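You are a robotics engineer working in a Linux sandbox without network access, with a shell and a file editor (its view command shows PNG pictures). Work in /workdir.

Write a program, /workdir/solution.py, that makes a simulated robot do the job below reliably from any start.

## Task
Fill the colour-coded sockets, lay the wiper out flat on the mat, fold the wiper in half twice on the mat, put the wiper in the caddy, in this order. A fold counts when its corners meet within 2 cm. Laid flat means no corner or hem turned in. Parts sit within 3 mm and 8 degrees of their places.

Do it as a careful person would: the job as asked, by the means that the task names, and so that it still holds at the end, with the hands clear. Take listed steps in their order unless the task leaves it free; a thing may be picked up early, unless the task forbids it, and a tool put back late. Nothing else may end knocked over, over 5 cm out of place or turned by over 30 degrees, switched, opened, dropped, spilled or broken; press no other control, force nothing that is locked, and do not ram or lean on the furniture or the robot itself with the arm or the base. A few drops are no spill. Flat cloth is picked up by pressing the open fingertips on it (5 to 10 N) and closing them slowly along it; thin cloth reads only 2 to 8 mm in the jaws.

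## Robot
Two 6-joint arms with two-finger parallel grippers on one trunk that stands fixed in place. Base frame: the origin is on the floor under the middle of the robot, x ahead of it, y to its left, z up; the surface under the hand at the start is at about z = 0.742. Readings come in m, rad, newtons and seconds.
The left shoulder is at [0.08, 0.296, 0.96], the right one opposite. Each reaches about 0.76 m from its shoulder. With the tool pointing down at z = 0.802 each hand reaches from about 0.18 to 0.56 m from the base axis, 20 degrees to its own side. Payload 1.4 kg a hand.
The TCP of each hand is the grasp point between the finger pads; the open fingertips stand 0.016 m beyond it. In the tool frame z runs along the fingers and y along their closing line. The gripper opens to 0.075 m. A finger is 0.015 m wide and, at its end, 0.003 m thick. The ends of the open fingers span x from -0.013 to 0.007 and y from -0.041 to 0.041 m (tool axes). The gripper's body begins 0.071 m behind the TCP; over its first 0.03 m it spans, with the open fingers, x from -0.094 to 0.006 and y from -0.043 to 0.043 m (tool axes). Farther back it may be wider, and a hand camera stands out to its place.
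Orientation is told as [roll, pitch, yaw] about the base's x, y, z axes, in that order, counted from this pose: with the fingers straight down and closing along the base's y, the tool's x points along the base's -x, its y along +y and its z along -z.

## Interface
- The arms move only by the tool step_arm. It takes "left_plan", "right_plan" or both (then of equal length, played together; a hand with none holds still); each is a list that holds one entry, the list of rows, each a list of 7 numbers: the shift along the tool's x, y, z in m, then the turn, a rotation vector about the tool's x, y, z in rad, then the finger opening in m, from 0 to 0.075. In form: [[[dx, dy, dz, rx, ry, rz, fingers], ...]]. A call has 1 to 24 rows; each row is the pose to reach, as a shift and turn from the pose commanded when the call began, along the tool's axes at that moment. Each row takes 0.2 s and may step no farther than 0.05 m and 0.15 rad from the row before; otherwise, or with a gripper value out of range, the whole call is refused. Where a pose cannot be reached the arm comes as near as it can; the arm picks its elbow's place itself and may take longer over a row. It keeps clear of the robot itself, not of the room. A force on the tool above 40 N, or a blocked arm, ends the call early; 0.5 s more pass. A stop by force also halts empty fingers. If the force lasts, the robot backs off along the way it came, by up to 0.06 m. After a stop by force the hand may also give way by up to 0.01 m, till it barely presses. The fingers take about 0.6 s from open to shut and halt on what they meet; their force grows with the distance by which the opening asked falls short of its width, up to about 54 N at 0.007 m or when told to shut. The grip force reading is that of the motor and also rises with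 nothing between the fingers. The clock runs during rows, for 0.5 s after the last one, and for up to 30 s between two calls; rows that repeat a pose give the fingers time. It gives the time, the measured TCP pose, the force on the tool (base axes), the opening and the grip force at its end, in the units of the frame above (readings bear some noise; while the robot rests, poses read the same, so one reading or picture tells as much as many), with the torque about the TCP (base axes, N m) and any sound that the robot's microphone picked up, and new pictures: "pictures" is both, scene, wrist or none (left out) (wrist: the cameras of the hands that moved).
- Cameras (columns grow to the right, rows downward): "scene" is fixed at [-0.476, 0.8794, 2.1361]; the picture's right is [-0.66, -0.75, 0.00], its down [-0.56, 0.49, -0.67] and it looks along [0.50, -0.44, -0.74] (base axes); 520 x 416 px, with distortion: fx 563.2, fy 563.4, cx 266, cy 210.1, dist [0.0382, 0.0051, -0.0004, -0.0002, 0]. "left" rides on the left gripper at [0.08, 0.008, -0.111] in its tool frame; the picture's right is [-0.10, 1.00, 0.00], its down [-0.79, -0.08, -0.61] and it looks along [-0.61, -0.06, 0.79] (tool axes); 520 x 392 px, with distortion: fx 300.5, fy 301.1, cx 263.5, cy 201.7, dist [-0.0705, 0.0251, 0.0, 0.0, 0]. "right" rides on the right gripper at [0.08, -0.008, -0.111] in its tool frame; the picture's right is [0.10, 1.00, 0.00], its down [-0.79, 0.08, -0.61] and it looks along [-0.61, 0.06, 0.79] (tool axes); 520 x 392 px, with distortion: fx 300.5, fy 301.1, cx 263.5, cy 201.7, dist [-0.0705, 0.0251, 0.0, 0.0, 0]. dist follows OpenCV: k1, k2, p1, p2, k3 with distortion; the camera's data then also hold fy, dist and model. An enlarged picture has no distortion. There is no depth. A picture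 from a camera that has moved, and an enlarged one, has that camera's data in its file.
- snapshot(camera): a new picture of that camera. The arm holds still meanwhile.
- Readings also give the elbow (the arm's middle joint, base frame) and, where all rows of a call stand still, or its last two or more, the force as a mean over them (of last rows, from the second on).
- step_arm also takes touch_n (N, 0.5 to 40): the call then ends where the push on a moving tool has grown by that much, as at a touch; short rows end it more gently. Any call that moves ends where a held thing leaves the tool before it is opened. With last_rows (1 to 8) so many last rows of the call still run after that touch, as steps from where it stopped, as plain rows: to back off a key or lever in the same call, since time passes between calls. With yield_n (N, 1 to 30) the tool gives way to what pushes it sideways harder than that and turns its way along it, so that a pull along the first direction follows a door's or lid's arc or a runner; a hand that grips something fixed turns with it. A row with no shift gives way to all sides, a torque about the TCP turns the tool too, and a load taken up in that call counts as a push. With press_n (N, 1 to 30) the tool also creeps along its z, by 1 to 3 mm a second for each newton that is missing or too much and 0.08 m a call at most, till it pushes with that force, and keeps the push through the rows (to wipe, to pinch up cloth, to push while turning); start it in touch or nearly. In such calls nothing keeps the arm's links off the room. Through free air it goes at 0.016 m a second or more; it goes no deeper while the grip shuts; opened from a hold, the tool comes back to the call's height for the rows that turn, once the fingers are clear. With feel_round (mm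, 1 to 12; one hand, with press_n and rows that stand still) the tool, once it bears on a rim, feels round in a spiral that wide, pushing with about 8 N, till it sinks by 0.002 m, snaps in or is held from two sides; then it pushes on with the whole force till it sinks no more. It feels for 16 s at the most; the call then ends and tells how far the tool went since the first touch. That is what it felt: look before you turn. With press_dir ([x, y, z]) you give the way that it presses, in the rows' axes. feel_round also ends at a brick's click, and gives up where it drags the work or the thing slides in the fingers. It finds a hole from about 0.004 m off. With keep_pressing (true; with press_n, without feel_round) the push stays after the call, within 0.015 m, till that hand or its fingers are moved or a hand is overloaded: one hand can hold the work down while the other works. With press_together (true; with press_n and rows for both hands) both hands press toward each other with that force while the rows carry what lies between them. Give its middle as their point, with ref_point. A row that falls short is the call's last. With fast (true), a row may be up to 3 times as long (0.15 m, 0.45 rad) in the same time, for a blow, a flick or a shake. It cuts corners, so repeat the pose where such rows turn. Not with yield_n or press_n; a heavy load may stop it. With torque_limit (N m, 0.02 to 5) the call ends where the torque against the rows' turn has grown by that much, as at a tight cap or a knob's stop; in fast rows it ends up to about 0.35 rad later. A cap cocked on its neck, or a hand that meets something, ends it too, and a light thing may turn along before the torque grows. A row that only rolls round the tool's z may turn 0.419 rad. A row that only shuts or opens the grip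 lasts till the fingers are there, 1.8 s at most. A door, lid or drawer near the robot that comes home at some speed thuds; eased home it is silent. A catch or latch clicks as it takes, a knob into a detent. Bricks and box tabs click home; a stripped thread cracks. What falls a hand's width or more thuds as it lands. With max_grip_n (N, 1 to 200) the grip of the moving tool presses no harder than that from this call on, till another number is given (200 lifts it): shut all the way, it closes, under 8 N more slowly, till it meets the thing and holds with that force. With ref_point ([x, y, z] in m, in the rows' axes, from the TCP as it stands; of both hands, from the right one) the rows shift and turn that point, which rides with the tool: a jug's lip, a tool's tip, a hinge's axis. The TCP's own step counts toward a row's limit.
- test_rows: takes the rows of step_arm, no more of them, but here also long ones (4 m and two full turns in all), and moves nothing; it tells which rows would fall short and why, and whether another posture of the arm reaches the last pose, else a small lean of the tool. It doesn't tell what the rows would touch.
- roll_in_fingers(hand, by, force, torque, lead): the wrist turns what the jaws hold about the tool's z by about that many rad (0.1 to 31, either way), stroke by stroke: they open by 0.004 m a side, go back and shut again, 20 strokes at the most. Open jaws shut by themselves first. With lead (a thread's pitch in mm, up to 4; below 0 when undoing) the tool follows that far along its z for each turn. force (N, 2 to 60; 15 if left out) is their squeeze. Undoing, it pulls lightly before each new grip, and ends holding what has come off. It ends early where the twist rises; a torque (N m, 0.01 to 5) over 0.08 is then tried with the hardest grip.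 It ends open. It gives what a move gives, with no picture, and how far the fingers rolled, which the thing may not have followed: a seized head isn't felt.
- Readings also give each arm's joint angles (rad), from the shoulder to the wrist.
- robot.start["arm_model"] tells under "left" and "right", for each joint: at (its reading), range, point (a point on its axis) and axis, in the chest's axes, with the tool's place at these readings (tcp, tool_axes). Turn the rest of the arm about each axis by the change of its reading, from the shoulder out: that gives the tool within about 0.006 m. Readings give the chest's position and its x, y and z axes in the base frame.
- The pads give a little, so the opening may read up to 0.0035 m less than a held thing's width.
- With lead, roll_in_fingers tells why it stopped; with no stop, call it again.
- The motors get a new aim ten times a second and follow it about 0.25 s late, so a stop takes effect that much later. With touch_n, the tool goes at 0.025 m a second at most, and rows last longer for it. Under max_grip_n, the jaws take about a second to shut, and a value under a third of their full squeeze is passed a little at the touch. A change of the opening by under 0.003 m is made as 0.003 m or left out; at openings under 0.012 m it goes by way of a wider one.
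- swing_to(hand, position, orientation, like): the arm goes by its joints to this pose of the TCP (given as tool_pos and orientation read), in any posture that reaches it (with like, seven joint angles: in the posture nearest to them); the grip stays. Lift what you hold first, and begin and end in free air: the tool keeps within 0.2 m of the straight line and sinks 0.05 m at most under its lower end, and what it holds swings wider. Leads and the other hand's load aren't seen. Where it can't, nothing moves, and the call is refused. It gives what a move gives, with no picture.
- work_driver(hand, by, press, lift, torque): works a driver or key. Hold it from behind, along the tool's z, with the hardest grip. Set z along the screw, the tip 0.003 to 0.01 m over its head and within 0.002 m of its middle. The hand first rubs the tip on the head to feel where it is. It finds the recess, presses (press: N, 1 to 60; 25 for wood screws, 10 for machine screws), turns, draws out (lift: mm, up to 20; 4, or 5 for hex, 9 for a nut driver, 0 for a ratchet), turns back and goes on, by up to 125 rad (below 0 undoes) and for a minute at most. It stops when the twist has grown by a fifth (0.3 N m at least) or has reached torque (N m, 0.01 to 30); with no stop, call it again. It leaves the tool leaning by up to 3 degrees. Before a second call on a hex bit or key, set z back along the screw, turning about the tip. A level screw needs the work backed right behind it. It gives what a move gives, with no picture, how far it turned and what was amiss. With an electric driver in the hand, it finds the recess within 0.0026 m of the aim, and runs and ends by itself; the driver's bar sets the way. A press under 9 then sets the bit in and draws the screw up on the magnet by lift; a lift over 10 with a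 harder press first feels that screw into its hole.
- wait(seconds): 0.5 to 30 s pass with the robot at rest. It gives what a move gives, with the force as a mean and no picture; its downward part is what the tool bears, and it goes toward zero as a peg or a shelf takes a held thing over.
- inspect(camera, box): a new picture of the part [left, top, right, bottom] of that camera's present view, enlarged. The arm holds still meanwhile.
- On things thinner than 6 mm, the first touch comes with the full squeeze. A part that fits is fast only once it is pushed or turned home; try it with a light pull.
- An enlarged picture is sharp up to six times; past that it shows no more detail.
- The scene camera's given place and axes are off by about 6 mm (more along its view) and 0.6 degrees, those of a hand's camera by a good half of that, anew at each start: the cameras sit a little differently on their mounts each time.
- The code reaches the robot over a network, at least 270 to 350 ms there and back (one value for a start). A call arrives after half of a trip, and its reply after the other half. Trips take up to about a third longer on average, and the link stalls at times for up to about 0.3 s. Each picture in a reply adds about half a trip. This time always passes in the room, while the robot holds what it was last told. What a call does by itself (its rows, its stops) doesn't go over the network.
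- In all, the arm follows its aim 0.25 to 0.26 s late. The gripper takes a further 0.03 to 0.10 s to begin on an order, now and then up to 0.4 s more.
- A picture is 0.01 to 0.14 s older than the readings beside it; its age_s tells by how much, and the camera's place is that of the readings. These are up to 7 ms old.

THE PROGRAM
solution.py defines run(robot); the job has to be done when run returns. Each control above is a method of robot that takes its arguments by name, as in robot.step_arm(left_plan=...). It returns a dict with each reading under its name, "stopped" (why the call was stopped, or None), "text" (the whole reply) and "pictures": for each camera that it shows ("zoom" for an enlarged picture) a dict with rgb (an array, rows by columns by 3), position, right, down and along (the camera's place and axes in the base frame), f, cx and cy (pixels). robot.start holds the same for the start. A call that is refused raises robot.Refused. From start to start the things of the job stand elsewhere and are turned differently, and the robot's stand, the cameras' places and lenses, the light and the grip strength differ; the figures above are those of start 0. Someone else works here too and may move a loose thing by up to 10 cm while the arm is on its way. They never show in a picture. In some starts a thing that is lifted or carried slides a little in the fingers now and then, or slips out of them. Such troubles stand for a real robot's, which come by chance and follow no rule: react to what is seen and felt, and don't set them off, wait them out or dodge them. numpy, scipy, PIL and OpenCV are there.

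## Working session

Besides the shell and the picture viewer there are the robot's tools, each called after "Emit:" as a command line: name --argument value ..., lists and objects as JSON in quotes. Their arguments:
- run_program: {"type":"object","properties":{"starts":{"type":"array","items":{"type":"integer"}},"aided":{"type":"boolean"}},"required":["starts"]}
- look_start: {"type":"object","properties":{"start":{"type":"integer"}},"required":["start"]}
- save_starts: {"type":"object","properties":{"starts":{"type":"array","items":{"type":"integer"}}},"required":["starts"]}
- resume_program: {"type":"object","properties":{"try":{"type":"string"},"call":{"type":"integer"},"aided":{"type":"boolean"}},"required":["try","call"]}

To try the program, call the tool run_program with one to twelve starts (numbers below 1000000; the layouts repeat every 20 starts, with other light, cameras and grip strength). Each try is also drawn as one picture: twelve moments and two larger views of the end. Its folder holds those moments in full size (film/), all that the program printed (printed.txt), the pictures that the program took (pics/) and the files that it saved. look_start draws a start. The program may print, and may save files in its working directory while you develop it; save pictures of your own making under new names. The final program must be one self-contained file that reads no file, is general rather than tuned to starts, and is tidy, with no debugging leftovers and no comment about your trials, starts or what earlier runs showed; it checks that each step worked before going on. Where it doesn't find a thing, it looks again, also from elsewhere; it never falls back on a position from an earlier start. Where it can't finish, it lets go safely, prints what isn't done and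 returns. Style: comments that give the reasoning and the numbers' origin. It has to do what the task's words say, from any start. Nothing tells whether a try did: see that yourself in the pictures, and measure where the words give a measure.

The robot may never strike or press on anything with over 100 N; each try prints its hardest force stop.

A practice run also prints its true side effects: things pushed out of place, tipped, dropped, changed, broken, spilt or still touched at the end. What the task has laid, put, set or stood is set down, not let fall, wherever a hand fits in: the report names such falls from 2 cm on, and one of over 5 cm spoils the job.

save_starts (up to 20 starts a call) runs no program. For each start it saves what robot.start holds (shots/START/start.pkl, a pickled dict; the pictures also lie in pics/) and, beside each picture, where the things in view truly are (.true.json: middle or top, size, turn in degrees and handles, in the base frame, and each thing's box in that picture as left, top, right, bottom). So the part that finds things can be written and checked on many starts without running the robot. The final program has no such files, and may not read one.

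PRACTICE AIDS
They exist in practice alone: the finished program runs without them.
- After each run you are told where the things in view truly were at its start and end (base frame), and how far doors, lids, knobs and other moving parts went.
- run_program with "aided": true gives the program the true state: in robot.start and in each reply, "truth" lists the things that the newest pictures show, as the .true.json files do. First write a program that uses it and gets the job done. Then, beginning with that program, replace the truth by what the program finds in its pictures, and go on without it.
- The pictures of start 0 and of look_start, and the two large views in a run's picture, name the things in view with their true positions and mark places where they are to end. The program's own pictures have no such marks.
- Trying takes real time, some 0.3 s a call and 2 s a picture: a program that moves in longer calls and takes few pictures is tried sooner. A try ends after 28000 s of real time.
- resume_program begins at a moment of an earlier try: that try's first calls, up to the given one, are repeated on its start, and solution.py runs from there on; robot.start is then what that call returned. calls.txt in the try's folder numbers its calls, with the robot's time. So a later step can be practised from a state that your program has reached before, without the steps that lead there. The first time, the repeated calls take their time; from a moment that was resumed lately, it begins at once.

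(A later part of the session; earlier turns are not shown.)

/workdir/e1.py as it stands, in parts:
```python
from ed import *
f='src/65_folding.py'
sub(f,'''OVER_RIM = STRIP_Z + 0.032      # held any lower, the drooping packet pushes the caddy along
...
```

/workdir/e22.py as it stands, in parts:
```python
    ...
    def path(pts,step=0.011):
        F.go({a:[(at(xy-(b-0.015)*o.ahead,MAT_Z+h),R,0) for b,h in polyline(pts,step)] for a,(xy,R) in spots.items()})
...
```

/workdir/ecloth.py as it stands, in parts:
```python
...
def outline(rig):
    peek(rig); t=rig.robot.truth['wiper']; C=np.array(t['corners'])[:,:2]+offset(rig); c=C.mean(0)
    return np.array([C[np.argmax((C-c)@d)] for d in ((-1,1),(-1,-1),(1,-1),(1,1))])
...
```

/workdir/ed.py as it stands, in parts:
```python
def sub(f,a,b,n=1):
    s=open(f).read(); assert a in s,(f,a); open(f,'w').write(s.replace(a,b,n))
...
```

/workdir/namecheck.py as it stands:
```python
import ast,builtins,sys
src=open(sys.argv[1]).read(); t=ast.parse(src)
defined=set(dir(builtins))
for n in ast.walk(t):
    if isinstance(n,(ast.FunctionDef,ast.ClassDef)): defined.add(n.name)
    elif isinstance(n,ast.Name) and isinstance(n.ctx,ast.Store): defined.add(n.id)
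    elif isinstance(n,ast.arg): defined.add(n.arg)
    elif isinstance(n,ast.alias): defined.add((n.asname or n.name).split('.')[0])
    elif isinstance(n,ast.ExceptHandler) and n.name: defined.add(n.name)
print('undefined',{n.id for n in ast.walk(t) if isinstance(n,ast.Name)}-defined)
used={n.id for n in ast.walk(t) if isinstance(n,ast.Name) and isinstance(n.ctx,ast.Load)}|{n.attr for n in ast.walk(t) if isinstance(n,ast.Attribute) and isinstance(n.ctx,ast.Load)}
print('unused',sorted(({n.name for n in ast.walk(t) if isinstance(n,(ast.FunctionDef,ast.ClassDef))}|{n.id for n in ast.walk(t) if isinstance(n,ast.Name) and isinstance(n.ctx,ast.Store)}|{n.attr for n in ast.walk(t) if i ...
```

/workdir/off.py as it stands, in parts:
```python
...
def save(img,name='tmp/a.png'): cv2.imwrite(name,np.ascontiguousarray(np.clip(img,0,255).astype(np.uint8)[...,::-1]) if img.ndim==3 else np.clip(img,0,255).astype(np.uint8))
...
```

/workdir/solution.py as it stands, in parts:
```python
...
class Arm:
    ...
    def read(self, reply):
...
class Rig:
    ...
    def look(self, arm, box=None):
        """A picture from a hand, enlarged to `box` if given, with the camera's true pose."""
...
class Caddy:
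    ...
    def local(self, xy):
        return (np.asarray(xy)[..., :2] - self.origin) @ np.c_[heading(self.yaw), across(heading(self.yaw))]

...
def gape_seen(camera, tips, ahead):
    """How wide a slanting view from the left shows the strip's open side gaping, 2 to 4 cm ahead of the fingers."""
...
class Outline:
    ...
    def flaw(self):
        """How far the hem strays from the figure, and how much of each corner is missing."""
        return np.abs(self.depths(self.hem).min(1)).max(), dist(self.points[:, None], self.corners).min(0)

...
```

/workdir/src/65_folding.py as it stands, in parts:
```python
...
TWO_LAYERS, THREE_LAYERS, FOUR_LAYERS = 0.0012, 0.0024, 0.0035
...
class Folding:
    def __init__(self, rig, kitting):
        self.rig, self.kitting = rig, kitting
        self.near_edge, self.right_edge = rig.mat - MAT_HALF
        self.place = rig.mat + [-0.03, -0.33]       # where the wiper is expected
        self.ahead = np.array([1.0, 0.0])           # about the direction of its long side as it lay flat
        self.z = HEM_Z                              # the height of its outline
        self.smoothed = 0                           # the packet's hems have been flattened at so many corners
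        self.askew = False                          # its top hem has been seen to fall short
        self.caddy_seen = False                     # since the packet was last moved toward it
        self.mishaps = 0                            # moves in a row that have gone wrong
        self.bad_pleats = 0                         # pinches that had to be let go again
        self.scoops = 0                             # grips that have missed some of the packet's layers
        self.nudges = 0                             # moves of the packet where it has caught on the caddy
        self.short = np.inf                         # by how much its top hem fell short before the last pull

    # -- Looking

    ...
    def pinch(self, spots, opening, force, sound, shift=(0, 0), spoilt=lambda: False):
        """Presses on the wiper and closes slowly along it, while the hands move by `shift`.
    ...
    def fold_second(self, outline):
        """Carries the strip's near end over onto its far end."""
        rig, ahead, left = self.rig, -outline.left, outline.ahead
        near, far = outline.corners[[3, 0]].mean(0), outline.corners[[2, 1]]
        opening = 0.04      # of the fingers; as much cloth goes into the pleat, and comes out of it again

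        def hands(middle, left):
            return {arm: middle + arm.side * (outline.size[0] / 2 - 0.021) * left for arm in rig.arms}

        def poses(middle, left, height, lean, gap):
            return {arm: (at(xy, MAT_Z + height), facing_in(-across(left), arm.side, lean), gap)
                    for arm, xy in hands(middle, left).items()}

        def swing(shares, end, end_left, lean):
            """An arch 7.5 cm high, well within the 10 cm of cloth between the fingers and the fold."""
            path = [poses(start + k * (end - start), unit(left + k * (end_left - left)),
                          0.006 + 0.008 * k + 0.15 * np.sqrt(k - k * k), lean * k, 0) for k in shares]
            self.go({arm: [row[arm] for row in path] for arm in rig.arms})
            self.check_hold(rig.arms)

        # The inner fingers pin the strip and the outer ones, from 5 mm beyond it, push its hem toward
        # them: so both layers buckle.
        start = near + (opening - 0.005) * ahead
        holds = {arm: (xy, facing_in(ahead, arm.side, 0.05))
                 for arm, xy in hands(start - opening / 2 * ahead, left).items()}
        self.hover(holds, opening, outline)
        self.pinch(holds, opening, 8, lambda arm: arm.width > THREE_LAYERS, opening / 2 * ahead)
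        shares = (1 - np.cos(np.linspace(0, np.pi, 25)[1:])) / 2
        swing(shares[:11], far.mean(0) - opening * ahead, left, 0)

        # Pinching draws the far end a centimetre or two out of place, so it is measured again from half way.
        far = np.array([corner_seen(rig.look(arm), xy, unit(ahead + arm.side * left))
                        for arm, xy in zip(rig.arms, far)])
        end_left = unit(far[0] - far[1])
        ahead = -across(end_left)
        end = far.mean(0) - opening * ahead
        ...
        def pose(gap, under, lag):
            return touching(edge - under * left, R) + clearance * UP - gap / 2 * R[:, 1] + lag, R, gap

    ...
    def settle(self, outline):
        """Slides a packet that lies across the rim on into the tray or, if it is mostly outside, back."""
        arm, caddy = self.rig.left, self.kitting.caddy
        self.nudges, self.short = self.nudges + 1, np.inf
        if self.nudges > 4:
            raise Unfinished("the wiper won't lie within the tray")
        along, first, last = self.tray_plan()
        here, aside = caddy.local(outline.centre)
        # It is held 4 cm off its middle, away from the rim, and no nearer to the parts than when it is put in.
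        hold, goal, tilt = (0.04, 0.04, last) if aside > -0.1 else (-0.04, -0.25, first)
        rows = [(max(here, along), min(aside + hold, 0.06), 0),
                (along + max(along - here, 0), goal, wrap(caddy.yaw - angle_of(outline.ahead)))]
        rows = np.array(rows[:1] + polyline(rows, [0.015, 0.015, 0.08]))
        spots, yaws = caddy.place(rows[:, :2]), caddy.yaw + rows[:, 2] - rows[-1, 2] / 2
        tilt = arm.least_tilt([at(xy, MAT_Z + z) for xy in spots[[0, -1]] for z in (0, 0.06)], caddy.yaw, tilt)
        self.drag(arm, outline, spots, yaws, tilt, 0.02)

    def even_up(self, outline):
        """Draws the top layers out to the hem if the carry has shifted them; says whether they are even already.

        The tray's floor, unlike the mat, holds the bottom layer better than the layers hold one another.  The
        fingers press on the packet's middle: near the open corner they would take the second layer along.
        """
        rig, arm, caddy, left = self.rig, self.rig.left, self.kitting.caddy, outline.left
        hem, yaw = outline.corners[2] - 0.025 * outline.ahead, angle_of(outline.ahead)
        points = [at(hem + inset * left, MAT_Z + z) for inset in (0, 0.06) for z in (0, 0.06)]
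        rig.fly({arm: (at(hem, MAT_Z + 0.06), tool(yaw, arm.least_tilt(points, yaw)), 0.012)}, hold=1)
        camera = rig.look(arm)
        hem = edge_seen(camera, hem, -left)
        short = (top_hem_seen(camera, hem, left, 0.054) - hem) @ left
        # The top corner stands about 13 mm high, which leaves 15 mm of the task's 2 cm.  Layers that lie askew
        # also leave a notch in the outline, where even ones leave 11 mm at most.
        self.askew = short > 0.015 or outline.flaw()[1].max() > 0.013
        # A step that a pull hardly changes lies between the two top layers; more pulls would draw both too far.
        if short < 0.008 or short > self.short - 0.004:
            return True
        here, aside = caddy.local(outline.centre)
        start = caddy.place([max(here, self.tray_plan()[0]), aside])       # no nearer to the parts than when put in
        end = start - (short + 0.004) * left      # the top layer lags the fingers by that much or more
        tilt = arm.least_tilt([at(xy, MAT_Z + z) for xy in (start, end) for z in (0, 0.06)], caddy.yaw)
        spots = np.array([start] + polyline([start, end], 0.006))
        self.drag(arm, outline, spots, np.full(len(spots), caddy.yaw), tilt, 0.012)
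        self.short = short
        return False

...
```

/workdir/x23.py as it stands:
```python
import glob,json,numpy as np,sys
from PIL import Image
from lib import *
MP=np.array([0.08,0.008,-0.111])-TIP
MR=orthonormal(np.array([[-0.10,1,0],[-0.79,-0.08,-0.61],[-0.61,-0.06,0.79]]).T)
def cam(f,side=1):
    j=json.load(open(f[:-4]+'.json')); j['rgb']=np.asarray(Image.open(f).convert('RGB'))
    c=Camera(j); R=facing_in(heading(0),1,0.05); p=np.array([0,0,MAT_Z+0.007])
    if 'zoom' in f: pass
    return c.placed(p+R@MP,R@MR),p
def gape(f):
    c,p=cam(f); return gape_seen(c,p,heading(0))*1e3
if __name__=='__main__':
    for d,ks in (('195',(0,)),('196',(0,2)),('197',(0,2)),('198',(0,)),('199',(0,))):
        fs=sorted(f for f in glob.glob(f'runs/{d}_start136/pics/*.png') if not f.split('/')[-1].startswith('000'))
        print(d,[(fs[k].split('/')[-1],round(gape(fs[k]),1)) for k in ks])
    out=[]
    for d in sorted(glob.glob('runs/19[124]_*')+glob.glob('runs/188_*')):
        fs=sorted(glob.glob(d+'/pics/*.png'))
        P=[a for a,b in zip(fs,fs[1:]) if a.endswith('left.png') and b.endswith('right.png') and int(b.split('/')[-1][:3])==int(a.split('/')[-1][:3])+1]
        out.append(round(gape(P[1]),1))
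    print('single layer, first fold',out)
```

```bash
cd /workdir && cat > e90.py <<'EOF'
from ed import sub
f='src/65_folding.py'
sub(f,'''        opening = 0.04      # of the fingers; as much cloth goes into the pleat, and comes out of it again

        def hands(middle, left):
            return {arm: middle + arm.side * (outline.size[0] / 2 - 0.021) * left for arm in rig.arms}
''','''        opening = 0.04      # of the fingers; as much cloth goes into the pleat, and comes out of it again
        inset = 0.021 - 0.004 * (self.bad_pleats % 2)       # a pinch that has gone wrong isn't repeated as it was

        def hands(middle, left):
            return {arm: middle + arm.side * (outline.size[0] / 2 - inset) * left for arm in rig.arms}
''')
sub(f,'''        self.pinch(holds, opening, 8, lambda arm: arm.width > THREE_LAYERS, opening / 2 * ahead)
''','''        # Layers that lie on each other show a step of 3 mm at most; an upper one that has come away lands short.
        self.pinch(holds, opening, 8, lambda arm: arm.width > THREE_LAYERS, opening / 2 * ahead,
                   lambda: self.bad_pleats < 4 and gape_seen(rig.look(rig.left), rig.left.pose[0], ahead) > 0.007)
''')
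sub(f,'''        self.short = np.inf                         # by how much its top hem fell short before the last pull
''','''        self.short = np.inf                         # by how much its top hem fell short before the last pull
        self.brim = -np.inf                         # where across the tray its outermost hem lay before any pull
''')
sub(f,'''        self.nudges, self.short = self.nudges + 1, np.inf
''','''        self.nudges, self.short, self.brim = self.nudges + 1, np.inf, -np.inf
''')
sub(f,'''        # The top corner stands about 13 mm high, which leaves 15 mm of the task's 2 cm.  Layers that lie askew
        # also leave a notch in the outline, where even ones leave 11 mm at most.
        self.askew = short > 0.015 or outline.flaw()[1].max() > 0.013
        # A step that a pull hardly changes lies between the two top layers; more pulls would draw both too far.
        if short < 0.008 or short > self.short - 0.004:
            return True
''','''        # The bottom layer stays put, so an outermost hem that has moved is a top one, drawn out beyond it.
        self.brim = max(self.brim, caddy.local(hem)[1])
        beyond = self.brim - caddy.local(hem)[1]
        # The top corner stands about 13 mm high, which leaves 15 mm of the task's 2 cm.  Layers that lie askew
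        # also leave a notch in the outline, where even ones leave 11 mm at most.
        self.askew = max(short, beyond) > 0.015 or outline.flaw()[1].max() > 0.013
        # A step that a pull hardly changes lies between the two top layers; more pulls would draw both too far.
        if short < 0.008 or short > self.short - 0.004 or beyond > 0.012:
            return True
''')
EOF
PYTHONPATH=. python e90.py && cat src/*.py > solution.py && python namecheck.py solution.py; awk 'length>120' solution.py; grep -n "def local" -A6 solution.py; grep -n "def place" -A4 solution.py; grep -n "    def look" -A16 solution.py
```

```text
undefined set()
unused ['_', '__init__']
1056:    def local(self, xy):
1057-        return (np.asarray(xy)[..., :2] - self.origin) @ np.c_[heading(self.yaw), across(heading(self.yaw))]
1058-
1059-    def socket(self, part):
1060-        return self.place([0, self.slots[part.colour] * PITCH])
1061-
1062-    def within(self, box, xy, margin=0.0):
111:    def placed(self, p, R):
112-        other = copy.copy(self)
113-        other.p, other.R = p, R
114-        return other
115-
--
1051:    def place(self, local, pose=None):
1052-        x, y, yaw = (*self.origin, self.yaw) if pose is None else pose
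1053-        local = np.asarray(local, float)
1054-        return [x, y] + local[..., :1] * heading(yaw) + local[..., 1:] * across(heading(yaw))
1055-
636:    def look(self, arm, box=None):
637-        """A picture from a hand, enlarged to `box` if given, with the camera's true pose."""
638-        if arm.stretched:       # a move to or from a nearly straight elbow leaves the wrist swinging for a second
639-            arm.read(self.robot.wait(seconds=1.2))
640-        if box is None:
641-            return arm.true_camera(self.robot.snapshot(camera=arm.name)["pictures"][arm.name])
642-        return arm.true_camera(self.robot.inspect(camera=arm.name, box=[int(v) for v in box])["pictures"]["zoom"])
643-
644-
645-# ---------------------------------------------------------------------------------------------
646-# The mat: its printed grid is the ruler by which both arms are calibrated
647-# ---------------------------------------------------------------------------------------------
648-
649-MAT_HALF = np.array([0.235, 0.21])      # 9 by 8 cells and a border of 1 cm
650-CELL = 0.05
651-GRID_PHASE = np.array([CELL / 2, 0.0])  # with 9 cells along x, the middle lies between two lines
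652-
```

Emit:
run_program --starts '[136,146,147,149,150,151,153,154,155,156,157,158]'

```text
start 136: the program ran to its end; ended at 589 s after 363 calls; force stops 0; side effects: none; picture: runs/201_start136/film.png
truly, at the start (base frame, m): oil dropper middle [0.355, 0.349, 0.782], turned -24.0 degrees; tip brush middle [0.338, 0.209, 0.776], turned -52.0 degrees; green gauge middle [0.349, 0.287, 0.773], turned 39.0 degrees; red gauge middle [0.325, 0.49, 0.773], turned -51.0 degrees; wax stick middle [0.395, 0.424, 0.771], turned 179.0 degrees; wiper middle [0.516, -0.388, 0.742], its own corners [[0.324, -0.298, 0.742], [0.384, -0.558, 0.742], [0.713, -0.482, 0.741], [0.646, -0.212, 0.743]], 99% lying open; mat top [0.52, -0.07, 0.742], turned -90.0 degrees; caddy top [0.588, 0.275, 0.744], turned -90.0 degrees; caddy middle [0.56, 0.275, 0.752], turned -90.0 degrees
truly, at the end (base frame, m): oil dropper middle [0.428, 0.354, 0.786], turned 15.0 degrees; tip brush middle [0.428, 0.315, 0.78], turned -24.0 degrees; green gauge middle [0.427, 0.274, 0.776], turned 16.0 degrees; red gauge middle [0.428, 0.234, 0.776], turned -23.0 degrees; wax stick middle [0.427, 0.194, 0.774], turned 173.0 degrees; wiper middle [0.56, 0.277, 0.749], its own corners [[0.649, 0.225, 0.755], [0.631, 0.213, 0.745], [0.648, 0.225, 0.745], [0.647, 0.219, 0.758]], 26% lying open; mat top [0.52, -0.07, 0.742], turned -90.0 degrees; caddy top [0.588, 0.275, 0.744], turned -90.0 degrees; caddy middle [0.56, 0.275, 0.752], turned -90.0 degrees
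truly, parts that move: spares box lid flap turns from 90 (shut) to 0 (open) degrees: 0 at the start, 0 to 0 on the way, 0 at the end
trying again: the fingers didn't catch a clean pleat
done: the parts are in their sockets and the folded wiper is in the caddy

start 146: the program ran to its end; ended at 582 s after 349 calls; force stops 0; side effects: none; picture: runs/201_start146/film.png
truly, at the start (base frame, m): oil dropper middle [0.244, 0.164, 0.782], turned 41.0 degrees; tip brush middle [0.238, 0.301, 0.776], turned 38.0 degrees; green gauge middle [0.215, 0.439, 0.773], turned 8.0 degrees; red gauge middle [0.207, 0.246, 0.773], turned 94.0 degrees; wax stick middle [0.314, 0.366, 0.771], turned -113.0 degrees; wiper middle [0.442, -0.488, 0.741], its own corners [[0.296, -0.335, 0.742], [0.258, -0.599, 0.742], [0.592, -0.647, 0.741], [0.627, -0.371, 0.741]], 99% lying open; mat top [0.42, -0.12, 0.742], turned -90.0 degrees; caddy top [0.488, 0.225, 0.744], turned -90.0 degrees; caddy middle [0.46, 0.225, 0.752], turned -90.0 degrees
truly, at the end (base frame, m): oil dropper middle [0.328, 0.304, 0.786], turned 68.0 degrees; tip brush middle [0.328, 0.264, 0.78], turned 67.0 degrees; green gauge middle [0.328, 0.224, 0.776], turned 28.0 degrees; red gauge middle [0.328, 0.184, 0.776], turned 88.0 degrees; wax stick middle [0.327, 0.144, 0.774], turned -118.0 degrees; wiper middle [0.474, 0.232, 0.748], its own corners [[0.548, 0.163, 0.755], [0.547, 0.164, 0.745], [0.551, 0.161, 0.747], [0.548, 0.16, 0.753]], 26% lying open; mat top [0.42, -0.12, 0.742], turned -90.0 degrees; caddy top [0.488, 0.225, 0.744], turned -90.0 degrees; caddy middle [0.46, 0.225, 0.752], turned -90.0 degrees
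truly, parts that move: spares box lid flap turns from 90 (shut) to 0 (open) degrees: 0 at the start, 0 to 0 on the way, 0 at the end
done: the parts are in their sockets and the folded wiper is in the caddy

start 147: the program ran to its end; ended at 478 s after 290 calls; force stops 0; side effects: none; picture: runs/201_start147/film.png
truly, at the start (base frame, m): oil dropper middle [0.282, 0.323, 0.782], turned -111.0 degrees; tip brush middle [0.286, 0.163, 0.776], turned -98.0 degrees; green gauge middle [0.31, 0.366, 0.773], turned 90.0 degrees; red gauge middle [0.308, 0.251, 0.773], turned -119.0 degrees; wax stick middle [0.287, 0.109, 0.771], turned -105.0 degrees; wiper middle [0.437, -0.412, 0.742], its own corners [[0.281, -0.269, 0.744], [0.26, -0.535, 0.742], [0.597, -0.562, 0.741], [0.614, -0.284, 0.743]], 99% lying open; mat top [0.47, -0.12, 0.742], turned -90.0 degrees; caddy top [0.538, 0.225, 0.744], turned -90.0 degrees; caddy middle [0.51, 0.225, 0.752], turned -90.0 degrees
truly, at the end (base frame, m): oil dropper middle [0.397, 0.299, 0.786], turned -82.0 degrees; tip brush middle [0.399, 0.259, 0.78], turned -77.0 degrees; green gauge middle [0.399, 0.22, 0.776], turned 85.0 degrees; red gauge middle [0.167, 0.097, 0.056], turned 53.0 degrees; wax stick middle [0.401, 0.14, 0.774], turned -53.0 degrees; wiper middle [0.437, -0.412, 0.742], its own corners [[0.281, -0.269, 0.744], [0.26, -0.535, 0.742], [0.597, -0.562, 0.741], [0.614, -0.284, 0.743]], 99% lying open; mat top [0.47, -0.12, 0.742], turned -90.0 degrees; caddy top [0.56, 0.224, 0.744], turned -89.0 degrees; caddy middle [0.532, 0.223, 0.752], turned -89.0 degrees
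truly, parts that move: spares box lid flap turns from 90 (shut) to 0 (open) degrees: 0 at the start, 0 to 0 on the way, 0 at the end
trying again: the red gauge slipped from the fingers
trying again: the red gauge is out of reach
trying again: the red gauge is no longer where it was
trying again: the red gauge is nowhere to be seen
trying again: the red gauge is nowhere to be seen
trying again: the red gauge is nowhere to be seen
trying again: the red gauge is nowhere to be seen
not done: filling the sockets, and all that is to be done with the wiper (not in their sockets: red gauge)

start 149: the program ran to its end; ended at 787 s after 471 calls; force stops 0; side effects: none; picture: runs/201_start149/film.png
truly, at the start (base frame, m): oil dropper middle [0.262, 0.407, 0.782], turned 38.0 degrees; tip brush middle [0.276, 0.184, 0.776], turned 167.0 degrees; green gauge middle [0.277, 0.276, 0.773], turned 56.0 degrees; red gauge middle [0.284, 0.132, 0.773], turned 52.0 degrees; wax stick middle [0.342, 0.405, 0.771], turned -91.0 degrees; wiper middle [0.468, -0.446, 0.742], its own corners [[0.275, -0.359, 0.742], [0.339, -0.618, 0.742], [0.667, -0.537, 0.741], [0.595, -0.268, 0.743]], 99% lying open; mat top [0.47, -0.12, 0.742], turned -90.0 degrees; caddy top [0.538, 0.225, 0.744], turned -90.0 degrees; caddy middle [0.51, 0.225, 0.752], turned -90.0 degrees
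truly, at the end (base frame, m): oil dropper middle [0.379, 0.304, 0.786], turned 66.0 degrees; tip brush middle [0.378, 0.264, 0.78], turned 178.0 degrees; green gauge middle [0.379, 0.225, 0.776], turned 85.0 degrees; red gauge middle [0.378, 0.184, 0.776], turned 136.0 degrees; wax stick middle [0.378, 0.144, 0.774], turned -95.0 degrees; wiper middle [0.506, 0.221, 0.749], its own corners [[0.59, 0.162, 0.76], [0.576, 0.154, 0.745], [0.591, 0.163, 0.745], [0.587, 0.156, 0.76]], 26% lying open; mat top [0.47, -0.12, 0.742], turned -90.0 degrees; caddy top [0.538, 0.225, 0.744], turned -90.0 degrees; caddy middle [0.51, 0.225, 0.752], turned -90.0 degrees
truly, parts that move: spares box lid flap turns from 90 (shut) to 0 (open) degrees: 0 at the start, 0 to 0 on the way, 0 at the end
trying again: the red gauge slipped from the fingers
trying again: the fingers didn't catch a clean pleat
done: the parts are in their sockets and the folded wiper is in the caddy

start 150: the program ran to its end; ended at 719 s after 423 calls; force stops 0; side effects: none; picture: runs/201_start150/film.png
truly, at the start (base frame, m): oil dropper middle [0.346, 0.283, 0.782], turned 48.0 degrees; tip brush middle [0.376, 0.43, 0.776], turned 112.0 degrees; green gauge middle [0.365, 0.346, 0.773], turned -150.0 degrees; red gauge middle [0.318, 0.193, 0.773], turned -92.0 degrees; wax stick middle [0.323, 0.389, 0.771], turned -105.0 degrees; wiper middle [0.448, -0.496, 0.741], its own corners [[0.249, -0.444, 0.72], [0.351, -0.688, 0.742], [0.66, -0.551, 0.741], [0.542, -0.299, 0.743]], 99% lying open; mat top [0.52, -0.12, 0.742], turned -90.0 degrees; caddy top [0.588, 0.225, 0.744], turned -90.0 degrees; caddy middle [0.56, 0.225, 0.752], turned -90.0 degrees
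truly, at the end (base frame, m): oil dropper middle [0.428, 0.304, 0.786], turned 75.0 degrees; tip brush middle [0.428, 0.264, 0.78], turned 132.0 degrees; green gauge middle [0.427, 0.224, 0.776], turned -173.0 degrees; red gauge middle [0.428, 0.184, 0.776], turned -62.0 degrees; wax stick middle [0.428, 0.144, 0.774], turned -111.0 degrees; wiper middle [0.559, 0.199, 0.749], its own corners [[0.649, 0.151, 0.76], [0.634, 0.14, 0.745], [0.653, 0.154, 0.745], [0.648, 0.142, 0.76]], 26% lying open; mat top [0.52, -0.12, 0.742], turned -90.0 degrees; caddy top [0.588, 0.225, 0.744], turned -90.0 degrees; caddy middle [0.56, 0.225, 0.752], turned -90.0 degrees
trying again: the fingers didn't catch a clean pleat
trying again: the fingers didn't catch a clean pleat
done: the parts are in their sockets and the folded wiper is in the caddy

start 151: the program ran to its end; ended at 647 s after 394 calls; force stops 0; side effects: none; picture: runs/201_start151/film.png
truly, at the start (base frame, m): oil dropper middle [0.296, 0.458, 0.782], turned 135.0 degrees; tip brush middle [0.296, 0.29, 0.776], turned 40.0 degrees; green gauge middle [0.285, 0.353, 0.773], turned -71.0 degrees; red gauge middle [0.377, 0.485, 0.773], turned -61.0 degrees; wax stick middle [0.456, 0.438, 0.771], turned -56.0 degrees; wiper middle [0.389, -0.453, 0.741], its own corners [[0.229, -0.315, 0.742], [0.217, -0.582, 0.74], [0.554, -0.596, 0.741], [0.562, -0.318, 0.741]], 99% lying open; mat top [0.47, -0.07, 0.742], turned -90.0 degrees; caddy top [0.538, 0.275, 0.744], turned -90.0 degrees; caddy middle [0.51, 0.275, 0.752], turned -90.0 degrees
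truly, at the end (base frame, m): oil dropper middle [0.377, 0.355, 0.786], turned 163.0 degrees; tip brush middle [0.377, 0.315, 0.78], turned 69.0 degrees; green gauge middle [0.377, 0.275, 0.776], turned -94.0 degrees; red gauge middle [0.378, 0.234, 0.776], turned -32.0 degrees; wax stick middle [0.378, 0.196, 0.774], turned -61.0 degrees; wiper middle [0.516, 0.284, 0.748], its own corners [[0.592, 0.219, 0.757], [0.591, 0.215, 0.745], [0.594, 0.213, 0.747], [0.593, 0.214, 0.755]], 26% lying open; mat top [0.47, -0.07, 0.742], turned -90.0 degrees; caddy top [0.538, 0.275, 0.744], turned -90.0 degrees; caddy middle [0.51, 0.275, 0.752], turned -90.0 degrees
truly, parts that move: spares box lid flap turns from 90 (shut) to 0 (open) degrees: 0 at the start, 0 to 0 on the way, 0 at the end
done: the parts are in their sockets and the folded wiper is in the caddy

start 153: the program ran to its end; ended at 727 s after 463 calls; force stops 0; side effects: none; picture: runs/201_start153/film.png
truly, at the start (base frame, m): oil dropper middle [0.348, 0.388, 0.782], turned -39.0 degrees; tip brush middle [0.267, 0.164, 0.776], turned 2.0 degrees; green gauge middle [0.259, 0.267, 0.773], turned -45.0 degrees; red gauge middle [0.194, 0.119, 0.773], turned 40.0 degrees; wax stick middle [0.236, 0.429, 0.771], turned -58.0 degrees; wiper middle [0.437, -0.477, 0.742], its own corners [[0.231, -0.427, 0.742], [0.342, -0.67, 0.742], [0.65, -0.529, 0.741], [0.529, -0.279, 0.743]], 99% lying open; mat top [0.42, -0.12, 0.742], turned -90.0 degrees; caddy top [0.488, 0.225, 0.744], turned -90.0 degrees; caddy middle [0.46, 0.225, 0.752], turned -90.0 degrees
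truly, at the end (base frame, m): oil dropper middle [0.328, 0.304, 0.786], turned -1.0 degrees; tip brush middle [0.327, 0.265, 0.78], turned -43.0 degrees; green gauge middle [0.327, 0.224, 0.776], turned -34.0 degrees; red gauge middle [0.328, 0.184, 0.776], turned 102.0 degrees; wax stick middle [0.327, 0.144, 0.774], turned -64.0 degrees; wiper middle [0.475, 0.221, 0.748], its own corners [[0.557, 0.163, 0.759], [0.549, 0.157, 0.745], [0.553, 0.156, 0.747], [0.554, 0.155, 0.76]], 27% lying open; mat top [0.42, -0.12, 0.742], turned -90.0 degrees; caddy top [0.488, 0.225, 0.744], turned -90.0 degrees; caddy middle [0.46, 0.225, 0.752], turned -90.0 degrees
truly, parts that move: spares box lid flap turns from 90 (shut) to 0 (open) degrees: 0 at the start, 0 to 0 on the way, 0 at the end
trying again: the red gauge is no longer where it was
trying again: the red gauge is no longer where it was
trying again: the red gauge is no longer where it was
trying again: the red gauge is no longer where it was
trying again: the fingers didn't catch a clean pleat
done: the parts are in their sockets and the folded wiper is in the caddy

start 154: the program ran to its end; ended at 619 s after 371 calls; force stops 0; side effects: none; picture: runs/201_start154/film.png
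truly, at the start (base frame, m): oil dropper middle [0.457, 0.541, 0.782], turned -83.0 degrees; tip brush middle [0.304, 0.335, 0.776], turned 121.0 degrees; green gauge middle [0.265, 0.554, 0.773], turned 172.0 degrees; red gauge middle [0.275, 0.235, 0.773], turned -110.0 degrees; wax stick middle [0.292, 0.285, 0.771], turned 85.0 degrees; wiper middle [0.488, -0.35, 0.742], its own corners [[0.297, -0.258, 0.742], [0.355, -0.518, 0.742], [0.685, -0.446, 0.741], [0.62, -0.176, 0.743]], 99% lying open; mat top [0.47, -0.02, 0.742], turned -90.0 degrees; caddy top [0.538, 0.325, 0.744], turned -90.0 degrees; caddy middle [0.51, 0.325, 0.752], turned -90.0 degrees; spares box lid flap middle [0.44, 0.905, 0.741], turned to 0.0 degrees (shut 90.0, open 0.0)
truly, at the end (base frame, m): oil dropper middle [0.377, 0.404, 0.786], turned -54.0 degrees; tip brush middle [0.378, 0.365, 0.78], turned 141.0 degrees; green gauge middle [0.378, 0.324, 0.776], turned 157.0 degrees; red gauge middle [0.378, 0.284, 0.776], turned -75.0 degrees; wax stick middle [0.378, 0.244, 0.774], turned -154.0 degrees; wiper middle [0.522, 0.328, 0.748], its own corners [[0.597, 0.256, 0.755], [0.588, 0.253, 0.745], [0.592, 0.252, 0.747], [0.594, 0.253, 0.757]], 26% lying open; mat top [0.47, -0.02, 0.742], turned -90.0 degrees; caddy top [0.538, 0.325, 0.744], turned -90.0 degrees; caddy middle [0.51, 0.325, 0.752], turned -90.0 degrees
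truly, parts that move: spares box lid flap turns from 90 (shut) to 0 (open) degrees: 0 at the start, 0 to 0 on the way, 0 at the end
done: the parts are in their sockets and the folded wiper is in the caddy

start 155: the program ran to its end; ended at 650 s after 406 calls; force stops 0; side effects: none; picture: runs/201_start155/film.png
truly, at the start (base frame, m): oil dropper middle [0.399, 0.428, 0.782], turned 24.0 degrees; tip brush middle [0.332, 0.428, 0.776], turned -46.0 degrees; green gauge middle [0.31, 0.304, 0.773], turned -88.0 degrees; red gauge middle [0.305, 0.19, 0.773], turned -80.0 degrees; wax stick middle [0.262, 0.303, 0.771], turned 6.0 degrees; wiper middle [0.42, -0.393, 0.742], its own corners [[0.221, -0.321, 0.742], [0.305, -0.575, 0.742], [0.626, -0.468, 0.741], [0.533, -0.206, 0.743]], 99% lying open; mat top [0.47, -0.07, 0.742], turned -90.0 degrees; caddy top [0.538, 0.275, 0.744], turned -90.0 degrees; caddy middle [0.51, 0.275, 0.752], turned -90.0 degrees
truly, at the end (base frame, m): oil dropper middle [0.378, 0.354, 0.786], turned 53.0 degrees; tip brush middle [0.378, 0.314, 0.78], turned -13.0 degrees; green gauge middle [0.378, 0.274, 0.776], turned -101.0 degrees; red gauge middle [0.378, 0.234, 0.776], turned -52.0 degrees; wax stick middle [0.378, 0.194, 0.774], turned 23.0 degrees; wiper middle [0.518, 0.288, 0.748], its own corners [[0.597, 0.226, 0.755], [0.597, 0.224, 0.745], [0.6, 0.224, 0.747], [0.597, 0.221, 0.756]], 26% lying open; mat top [0.47, -0.07, 0.742], turned -90.0 degrees; caddy top [0.538, 0.275, 0.744], turned -90.0 degrees; caddy middle [0.51, 0.275, 0.752], turned -90.0 degrees
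truly, parts that move: spares box lid flap turns from 90 (shut) to 0 (open) degrees: 0 at the start, 0 to 0 on the way, 0 at the end
done: the parts are in their sockets and the folded wiper is in the caddy

start 156: the program ran to its end; ended at 681 s after 415 calls; force stops 0; side effects: none; picture: runs/201_start156/film.png
truly, at the start (base frame, m): oil dropper middle [0.355, 0.349, 0.782], turned -24.0 degrees; tip brush middle [0.338, 0.209, 0.776], turned -52.0 degrees; green gauge middle [0.349, 0.287, 0.773], turned 39.0 degrees; red gauge middle [0.325, 0.49, 0.773], turned -51.0 degrees; wax stick middle [0.395, 0.424, 0.771], turned 179.0 degrees; wiper middle [0.516, -0.388, 0.742], its own corners [[0.324, -0.298, 0.742], [0.384, -0.558, 0.742], [0.713, -0.482, 0.741], [0.646, -0.212, 0.743]], 99% lying open; mat top [0.52, -0.07, 0.742], turned -90.0 degrees; caddy top [0.588, 0.275, 0.744], turned -90.0 degrees; spares box lid flap middle [0.49, 0.855, 0.741], turned to 0.0 degrees (shut 90.0, open 0.0); caddy middle [0.56, 0.275, 0.752], turned -90.0 degrees; spares box right lid wing middle [0.369, 0.954, 0.741], turned to 0.0 degrees (shut 90.0, open 0.0)
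truly, at the end (base frame, m): oil dropper middle [0.428, 0.354, 0.786], turned 15.0 degrees; tip brush middle [0.428, 0.315, 0.78], turned -32.0 degrees; green gauge middle [0.428, 0.274, 0.776], turned 27.0 degrees; red gauge middle [0.428, 0.234, 0.776], turned -23.0 degrees; wax stick middle [0.428, 0.194, 0.774], turned 175.0 degrees; wiper middle [0.562, 0.278, 0.749], its own corners [[0.653, 0.225, 0.756], [0.635, 0.226, 0.745], [0.65, 0.223, 0.745], [0.651, 0.216, 0.758]], 27% lying open; mat top [0.52, -0.07, 0.742], turned -90.0 degrees; caddy top [0.588, 0.275, 0.744], turned -90.0 degrees; caddy middle [0.56, 0.275, 0.752], turned -90.0 degrees
truly, parts that move: spares box lid flap turns from 90 (shut) to 0 (open) degrees: 0 at the start, 0 to 0 on the way, 0 at the end; spares box right lid wing turns from 90 (shut) to 0 (open) degrees: 0 at the start, 0 to 0 on the way, 0 at the end
trying again: the fingers didn't catch a clean pleat
trying again: the fingers didn't catch a clean pleat
not done: getting the wiper, folded twice, into the caddy (it is in the caddy, but its corners don't seem to meet within 2 cm)

start 157: the program ran to its end; ended at 638 s after 390 calls; force stops 0; side effects: none; picture: runs/201_start157/film.png
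truly, at the start (base frame, m): oil dropper middle [0.29, 0.194, 0.782], turned 59.0 degrees; tip brush middle [0.414, 0.497, 0.776], turned -77.0 degrees; green gauge middle [0.292, 0.372, 0.773], turned -7.0 degrees; red gauge middle [0.49, 0.452, 0.773], turned -22.0 degrees; wax stick middle [0.254, 0.414, 0.771], turned 46.0 degrees; wiper middle [0.43, -0.436, 0.741], its own corners [[0.224, -0.386, 0.742], [0.335, -0.629, 0.742], [0.642, -0.489, 0.741], [0.522, -0.238, 0.743]], 99% lying open; mat top [0.47, -0.07, 0.742], turned -90.0 degrees; caddy top [0.538, 0.275, 0.744], turned -90.0 degrees; caddy middle [0.51, 0.275, 0.752], turned -90.0 degrees
truly, at the end (base frame, m): oil dropper middle [0.378, 0.355, 0.786], turned 88.0 degrees; tip brush middle [0.377, 0.315, 0.78], turned -57.0 degrees; green gauge middle [0.377, 0.275, 0.776], turned -29.0 degrees; red gauge middle [0.378, 0.234, 0.776], turned 17.0 degrees; wax stick middle [0.378, 0.194, 0.774], turned 40.0 degrees; wiper middle [0.506, 0.281, 0.748], its own corners [[0.585, 0.214, 0.755], [0.583, 0.214, 0.745], [0.586, 0.214, 0.746], [0.584, 0.211, 0.756]], 25% lying open; mat top [0.47, -0.07, 0.742], turned -90.0 degrees; caddy top [0.538, 0.275, 0.744], turned -90.0 degrees; caddy middle [0.51, 0.275, 0.752], turned -90.0 degrees
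truly, parts that move: spares box lid flap turns from 90 (shut) to 0 (open) degrees: 0 at the start, 0 to 0 on the way, 0 at the end
done: the parts are in their sockets and the folded wiper is in the caddy

start 158: the program ran to its end; ended at 665 s after 388 calls; force stops 0; side effects: none; picture: runs/201_start158/film.png
truly, at the start (base frame, m): oil dropper middle [0.517, 0.487, 0.782], turned 81.0 degrees; tip brush middle [0.409, 0.236, 0.776], turned 48.0 degrees; green gauge middle [0.445, 0.529, 0.773], turned 105.0 degrees; red gauge middle [0.455, 0.569, 0.773], turned 98.0 degrees; wax stick middle [0.373, 0.411, 0.771], turned -160.0 degrees; wiper middle [0.511, -0.372, 0.741], its own corners [[0.396, -0.195, 0.744], [0.309, -0.448, 0.739], [0.629, -0.556, 0.741], [0.714, -0.291, 0.741]], 99% lying open; mat top [0.57, -0.02, 0.742], turned -90.0 degrees; caddy top [0.638, 0.325, 0.744], turned -90.0 degrees
truly, at the end (base frame, m): oil dropper middle [0.478, 0.405, 0.786], turned -171.0 degrees; tip brush middle [0.478, 0.365, 0.78], turned 67.0 degrees; green gauge middle [0.477, 0.324, 0.776], turned 90.0 degrees; red gauge middle [0.478, 0.284, 0.776], turned 59.0 degrees; wax stick middle [0.478, 0.244, 0.774], turned -166.0 degrees; wiper middle [0.607, 0.329, 0.748], its own corners [[0.688, 0.275, 0.76], [0.69, 0.273, 0.745], [0.692, 0.271, 0.746], [0.689, 0.263, 0.759]], 26% lying open; mat top [0.57, -0.02, 0.742], turned -90.0 degrees; caddy top [0.638, 0.325, 0.744], turned -90.0 degrees; caddy middle [0.61, 0.325, 0.752], turned -90.0 degrees
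truly, parts that move: spares box lid flap turns from 90 (shut) to 0 (open) degrees: 0 at the start, 0 to 0 on the way, 0 at the end; spares box right lid wing turns from 90 (shut) to 0 (open) degrees: 0 at the start, 0 to 0 on the way, 0 at the end
done: the parts are in their sockets and the folded wiper is in the caddy
```

```bash
cd /workdir && cp solution.py tmp/final_v4.py && cat > corners4.py <<'EOF'
import numpy as np
C={136:[[0.649, 0.225, 0.755], [0.631, 0.213, 0.745], [0.648, 0.225, 0.745], [0.647, 0.219, 0.758]],
146:[[0.548, 0.163, 0.755], [0.547, 0.164, 0.745], [0.551, 0.161, 0.747], [0.548, 0.16, 0.753]],
149:[[0.59, 0.162, 0.76], [0.576, 0.154, 0.745], [0.591, 0.163, 0.745], [0.587, 0.156, 0.76]],
150:[[0.649, 0.151, 0.76], [0.634, 0.14, 0.745], [0.653, 0.154, 0.745], [0.648, 0.142, 0.76]],
151:[[0.592, 0.219, 0.757], [0.591, 0.215, 0.745], [0.594, 0.213, 0.747], [0.593, 0.214, 0.755]],
153:[[0.557, 0.163, 0.759], [0.549, 0.157, 0.745], [0.553, 0.156, 0.747], [0.554, 0.155, 0.76]],
154:[[0.597, 0.256, 0.755], [0.588, 0.253, 0.745], [0.592, 0.252, 0.747], [0.594, 0.253, 0.757]],
155:[[0.597, 0.226, 0.755], [0.597, 0.224, 0.745], [0.6, 0.224, 0.747], [0.597, 0.221, 0.756]],
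156:[[0.653, 0.225, 0.756], [0.635, 0.226, 0.745], [0.65, 0.223, 0.745], [0.651, 0.216, 0.758]],
157:[[0.585, 0.214, 0.755], [0.583, 0.214, 0.745], [0.586, 0.214, 0.746], [0.584, 0.211, 0.756]],
158:[[0.688, 0.275, 0.76], [0.69, 0.273, 0.745], [0.692, 0.271, 0.746], [0.689, 0.263, 0.759]]}
for k,c in C.items():
    c=np.array(c)*1000; d=np.linalg.norm(c[:,None]-c,axis=-1); d2=np.linalg.norm((c[:,None]-c)[...,:2],axis=-1)
    print(k,'3D max %.1f  plan max %.1f'%(d.max(),d2.max()))
EOF
python corners4.py; cat > x24.py <<'EOF'
import glob,sys
from x23 import *
for d in sorted(glob.glob('runs/201_*')):
    L=open(d+'/calls.txt').read().splitlines()
    fs=sorted(glob.glob(d+'/pics/*.png'))
    print(d,len(fs),L[0][:100] if 0 else '')
EOF
python x24.py; sed -n 1,5p runs/201_start149/calls.txt; ls runs/201_start149/pics | grep png | tr '\n' ' '
```

```text
136 3D max 23.8  plan max 21.6
146 3D max 10.1  plan max 5.0
149 3D max 22.0  plan max 17.5
150 3D max 23.9  plan max 23.6
151 3D max 12.7  plan max 6.3
153 3D max 17.2  plan max 10.0
154 3D max 13.8  plan max 9.5
155 3D max 11.4  plan max 5.0
156 3D max 22.9  plan max 18.9
157 3D max 11.4  plan max 3.6
158 3D max 17.2  plan max 12.0
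runs/201_start136 108 
runs/201_start146 102 
runs/201_start147 115 
runs/201_start149 130 
runs/201_start150 121 
runs/201_start151 116 
runs/201_start153 132 
runs/201_start154 111 
runs/201_start155 114 
runs/201_start156 121 
runs/201_start157 114 
runs/201_start158 108 
1 2.6 s step_arm
2 3.6 s swing_to
3 4.7 s swing_to
4 5.1 s snapshot
5 7.8 s step_arm
000_left.png 000_right.png 000_scene.png 004_scene.png 006_right.png 009_right.png 011_right.png 012_zoom.png 015_right.png 016_zoom.png 018_right.png 019_zoom.png 022_right.png 023_zoom.png 027_left.png 030_left.png 032_left.png 033_zoom.png 036_left.png 037_zoom.png 039_left.png 040_zoom.png 043_left.png 044_zoom.png 048_left.png 050_left.png 053_left.png 057_zoom.png 066_zoom.png 069_zoom.png 077_left.png 081_zoom.png 093_left.png 095_left.png 098_left.png 102_zoom.png 109_zoom.png 112_zoom.png 123_left.png 126_zoom.png 133_zoom.png 137_zoom.png 145_zoom.png 148_zoom.png 159_zoom.png 162_zoom.png 172_zoom.png 176_zoom.png 183_zoom.png 187_zoom.png 192_zoom.png 196_zoom.png 203_zoom.png 207_zoom.png 218_left.png 221_zoom.png 228_zoom.png 231_zoom.png 237_left.png 240_zoom.png 247_zoom.png 250_zoom.png 259_left.png 264_right.png 267_right.png 269_right.png 272_right.png 280_right.png 282_right.png 284_right.png 286_right.png 294_right.png 296_right.png 298_right.png 300_right.png 308_right.png 310_right.png 312_right.png 314_left.png 315_right.png 320_left.png 321_right.png 331_right.png 333_right.png 335_right.png 337_right.png 346_right.png 348_right.png 350_right.png 352_right.png 359_right.png 361_right.png 363_right.png 366_left.png 367_right.png 372_left.png 380_right.png 383_right.png 385_right.png 387_left.png 388_right.png 393_left.png 395_left.png 396_right.png 404_right.png 406_right.png 413_right.png 415_right.png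 423_right.png 430_right.png 438_right.png 446_right.png 448_right.png 456_right.png 464_right.png 466_left.png 468_left.png 470_left.png 473_right.png 482_right.png 485_left.png 494_left.png 496_left.png 499_left.png 501_left.png 504_left.png 507_left.png 514_left.png 516_left.png 519_left.png 
```

View /workdir/runs/201_start147/film.png

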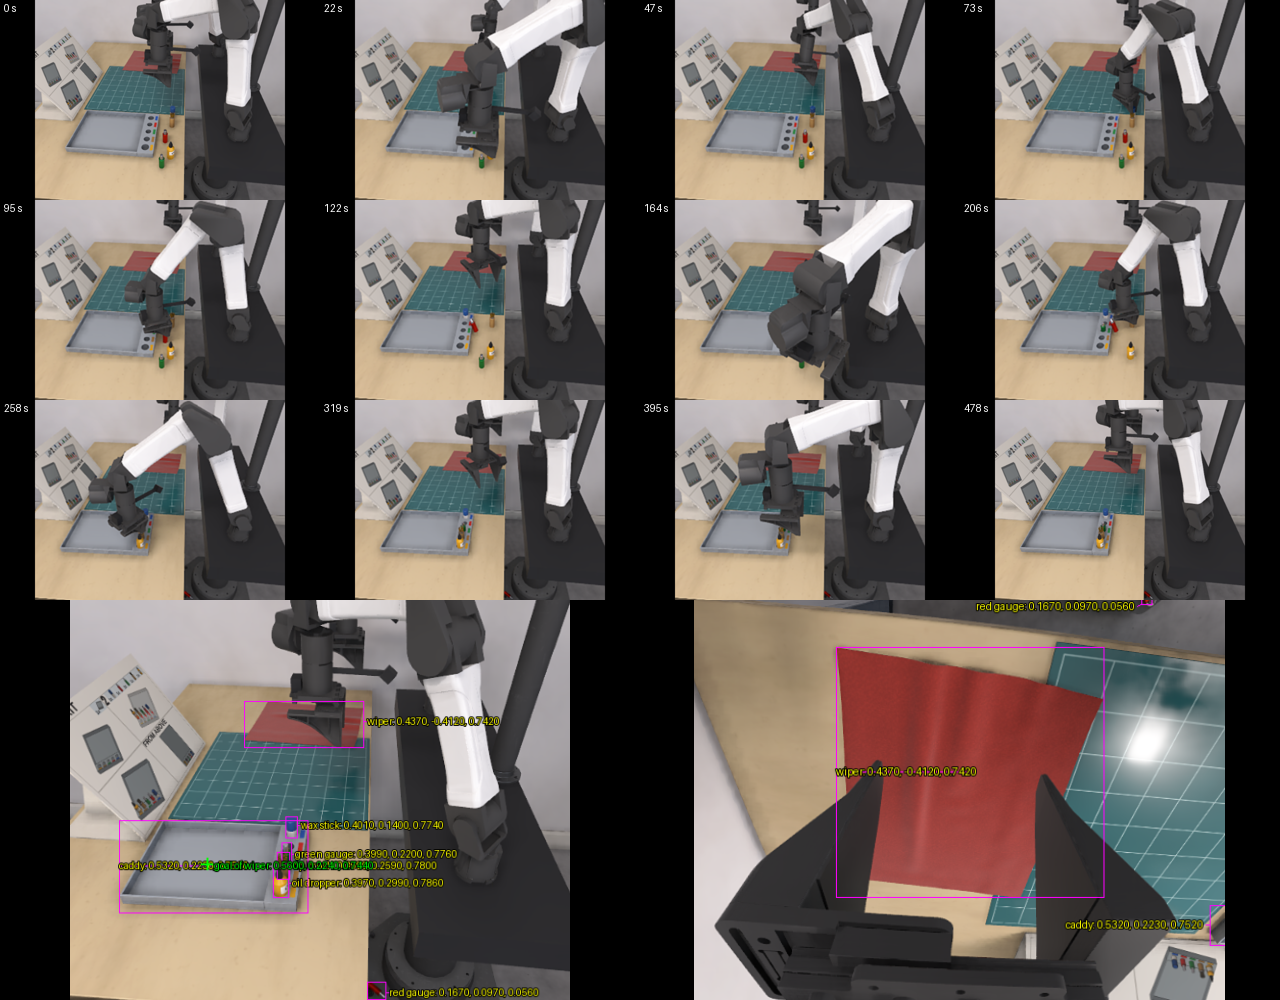

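```bash
cd /workdir && cat > x24.py <<'EOF'
import glob,sys,os
from x23 import *
from PIL import ImageDraw
ims=[]
for d in sorted(glob.glob('runs/201_*')):
    fs=sorted(glob.glob(d+'/pics/*.png')); N={int(os.path.basename(f)[:3]):f for f in fs if not os.path.basename(f).startswith('000')}
    ks=sorted(N); out=[]
    for i,k in enumerate(ks[:-2]):
        if N[k].endswith('left.png') and N.get(k+1,'').endswith('right.png') and N[ks[i+2]].endswith('left.png') and ks[i+2]-k<=9:
            kk=ks[i+2]
            if not N.get(kk+1,'').endswith('right.png'):
                g=gape(N[kk]); out.append((kk,round(g,1)))
                im=Image.open(N[kk]).convert('RGB').crop((150,20,460,230)); ImageDraw.Draw(im).text((3,3),f'{d[-3:]} {kk} {g:.1f}',fill='yellow'); ims.append(im)
    print(d,out)
W=5; H=(len(ims)+W-1)//W
S=Image.new('RGB',(310*W,210*H))
for i,im in enumerate(ims): S.paste(im,(310*(i%W),210*(i//W)))
S.save('tmp/gapes.png')
EOF
python x24.py; grep -n "out of reach" -B30 src/55_kitting.py | head -120
```

```text
runs/201_start136 [(273, np.float64(8.5)), (295, np.float64(4.5))]
runs/201_start146 []
runs/201_start147 []
runs/201_start149 [(372, np.float64(11.0)), (393, np.float64(4.0))]
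runs/201_start150 [(277, np.float64(12.0)), (298, np.float64(21.0)), (334, np.float64(8.5))]
runs/201_start151 [(343, np.float64(4.0))]
runs/201_start153 [(379, np.float64(8.5)), (400, np.float64(3.0))]
runs/201_start154 [(304, np.float64(2.5))]
runs/201_start155 [(354, np.float64(3.0))]
runs/201_start156 [(272, np.float64(10.0)), (293, np.float64(5.0)), (315, np.float64(3.5))]
runs/201_start157 [(337, np.float64(3.0))]
runs/201_start158 [(317, np.float64(2.5))]
64-
65-    def close_up(self, point, half=110):
66-        """An enlarged picture round a point."""
67-        half = np.array([half, 0.75 * half])
68-        middle = np.clip(self.arm.camera_at(*self.arm.pose).pixel(point), half, self.arm.lens.clear.shape[::-1] - half)
69-        return self.rig.look(self.arm, np.r_[middle - half, middle + half])
70-
71-    def hover(self, part, tips, opening, yaws):
72-        """Goes above a part, turned for an easy grip with a free view, and finds it anew from there."""
73-        arm, others, options = self.arm, self.things(part), []
74-        above = at(tips, ABOVE_PARTS)
75-        # Close to the deck the wrist has room only if the hand leans away from it.
76-        for lean in (0, 0.28) if tips[0] < DECK[0] + 0.1 else (0,):
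77-            for yaw in yaws:
78-                tilt = arm.least_tilt([tips, above], yaw)
79-                R = turn([0, lean, 0]) @ tool(yaw, tilt)
80-                eye = arm.camera_at(above, R).p
81-                past_deck = np.interp(DECK[1], [TABLE_Z, eye[2]], [tips[0] - part.radius, eye[0]]) - DECK[0]
82-                room = min([hand_room(tips + up * UP, R, opening, others) for up in (0, 0.02, 0.04)] + [0.012])
83-                # A hemmed-in part is taken only when waiting for its neighbours to go hasn't helped.
84-                if tilt < 0.46 and (room > 0.002 or part.mishaps > 4):
85-                    # Chance decides between equals, so a second try is not the same as the first.
86-                    options.append((200 * room + 20 * min(past_deck, 0) - 2 * (tilt + lean) - 0.1 * abs(yaw - 0.3)
87-                                    - 2 * lean * abs(np.sin(yaw)) + 0.3 * self.chance.random() * part.mishaps, yaw, R))
88-        for _, yaw, R in sorted(options, key=lambda option: -option[0]):
89-            if self.rig.allows(arm, [(above, R), (tips - [0.006, 0, 0], R)]):
90-                self.rig.fly({arm: (above, R, opening)}, hold=1)
91-                self.find_again(part)
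92-                return yaw, R
93-        part.mishaps = max(part.mishaps, 4)
94:        raise Unfinished(f"the {part.name} is out of reach")
```

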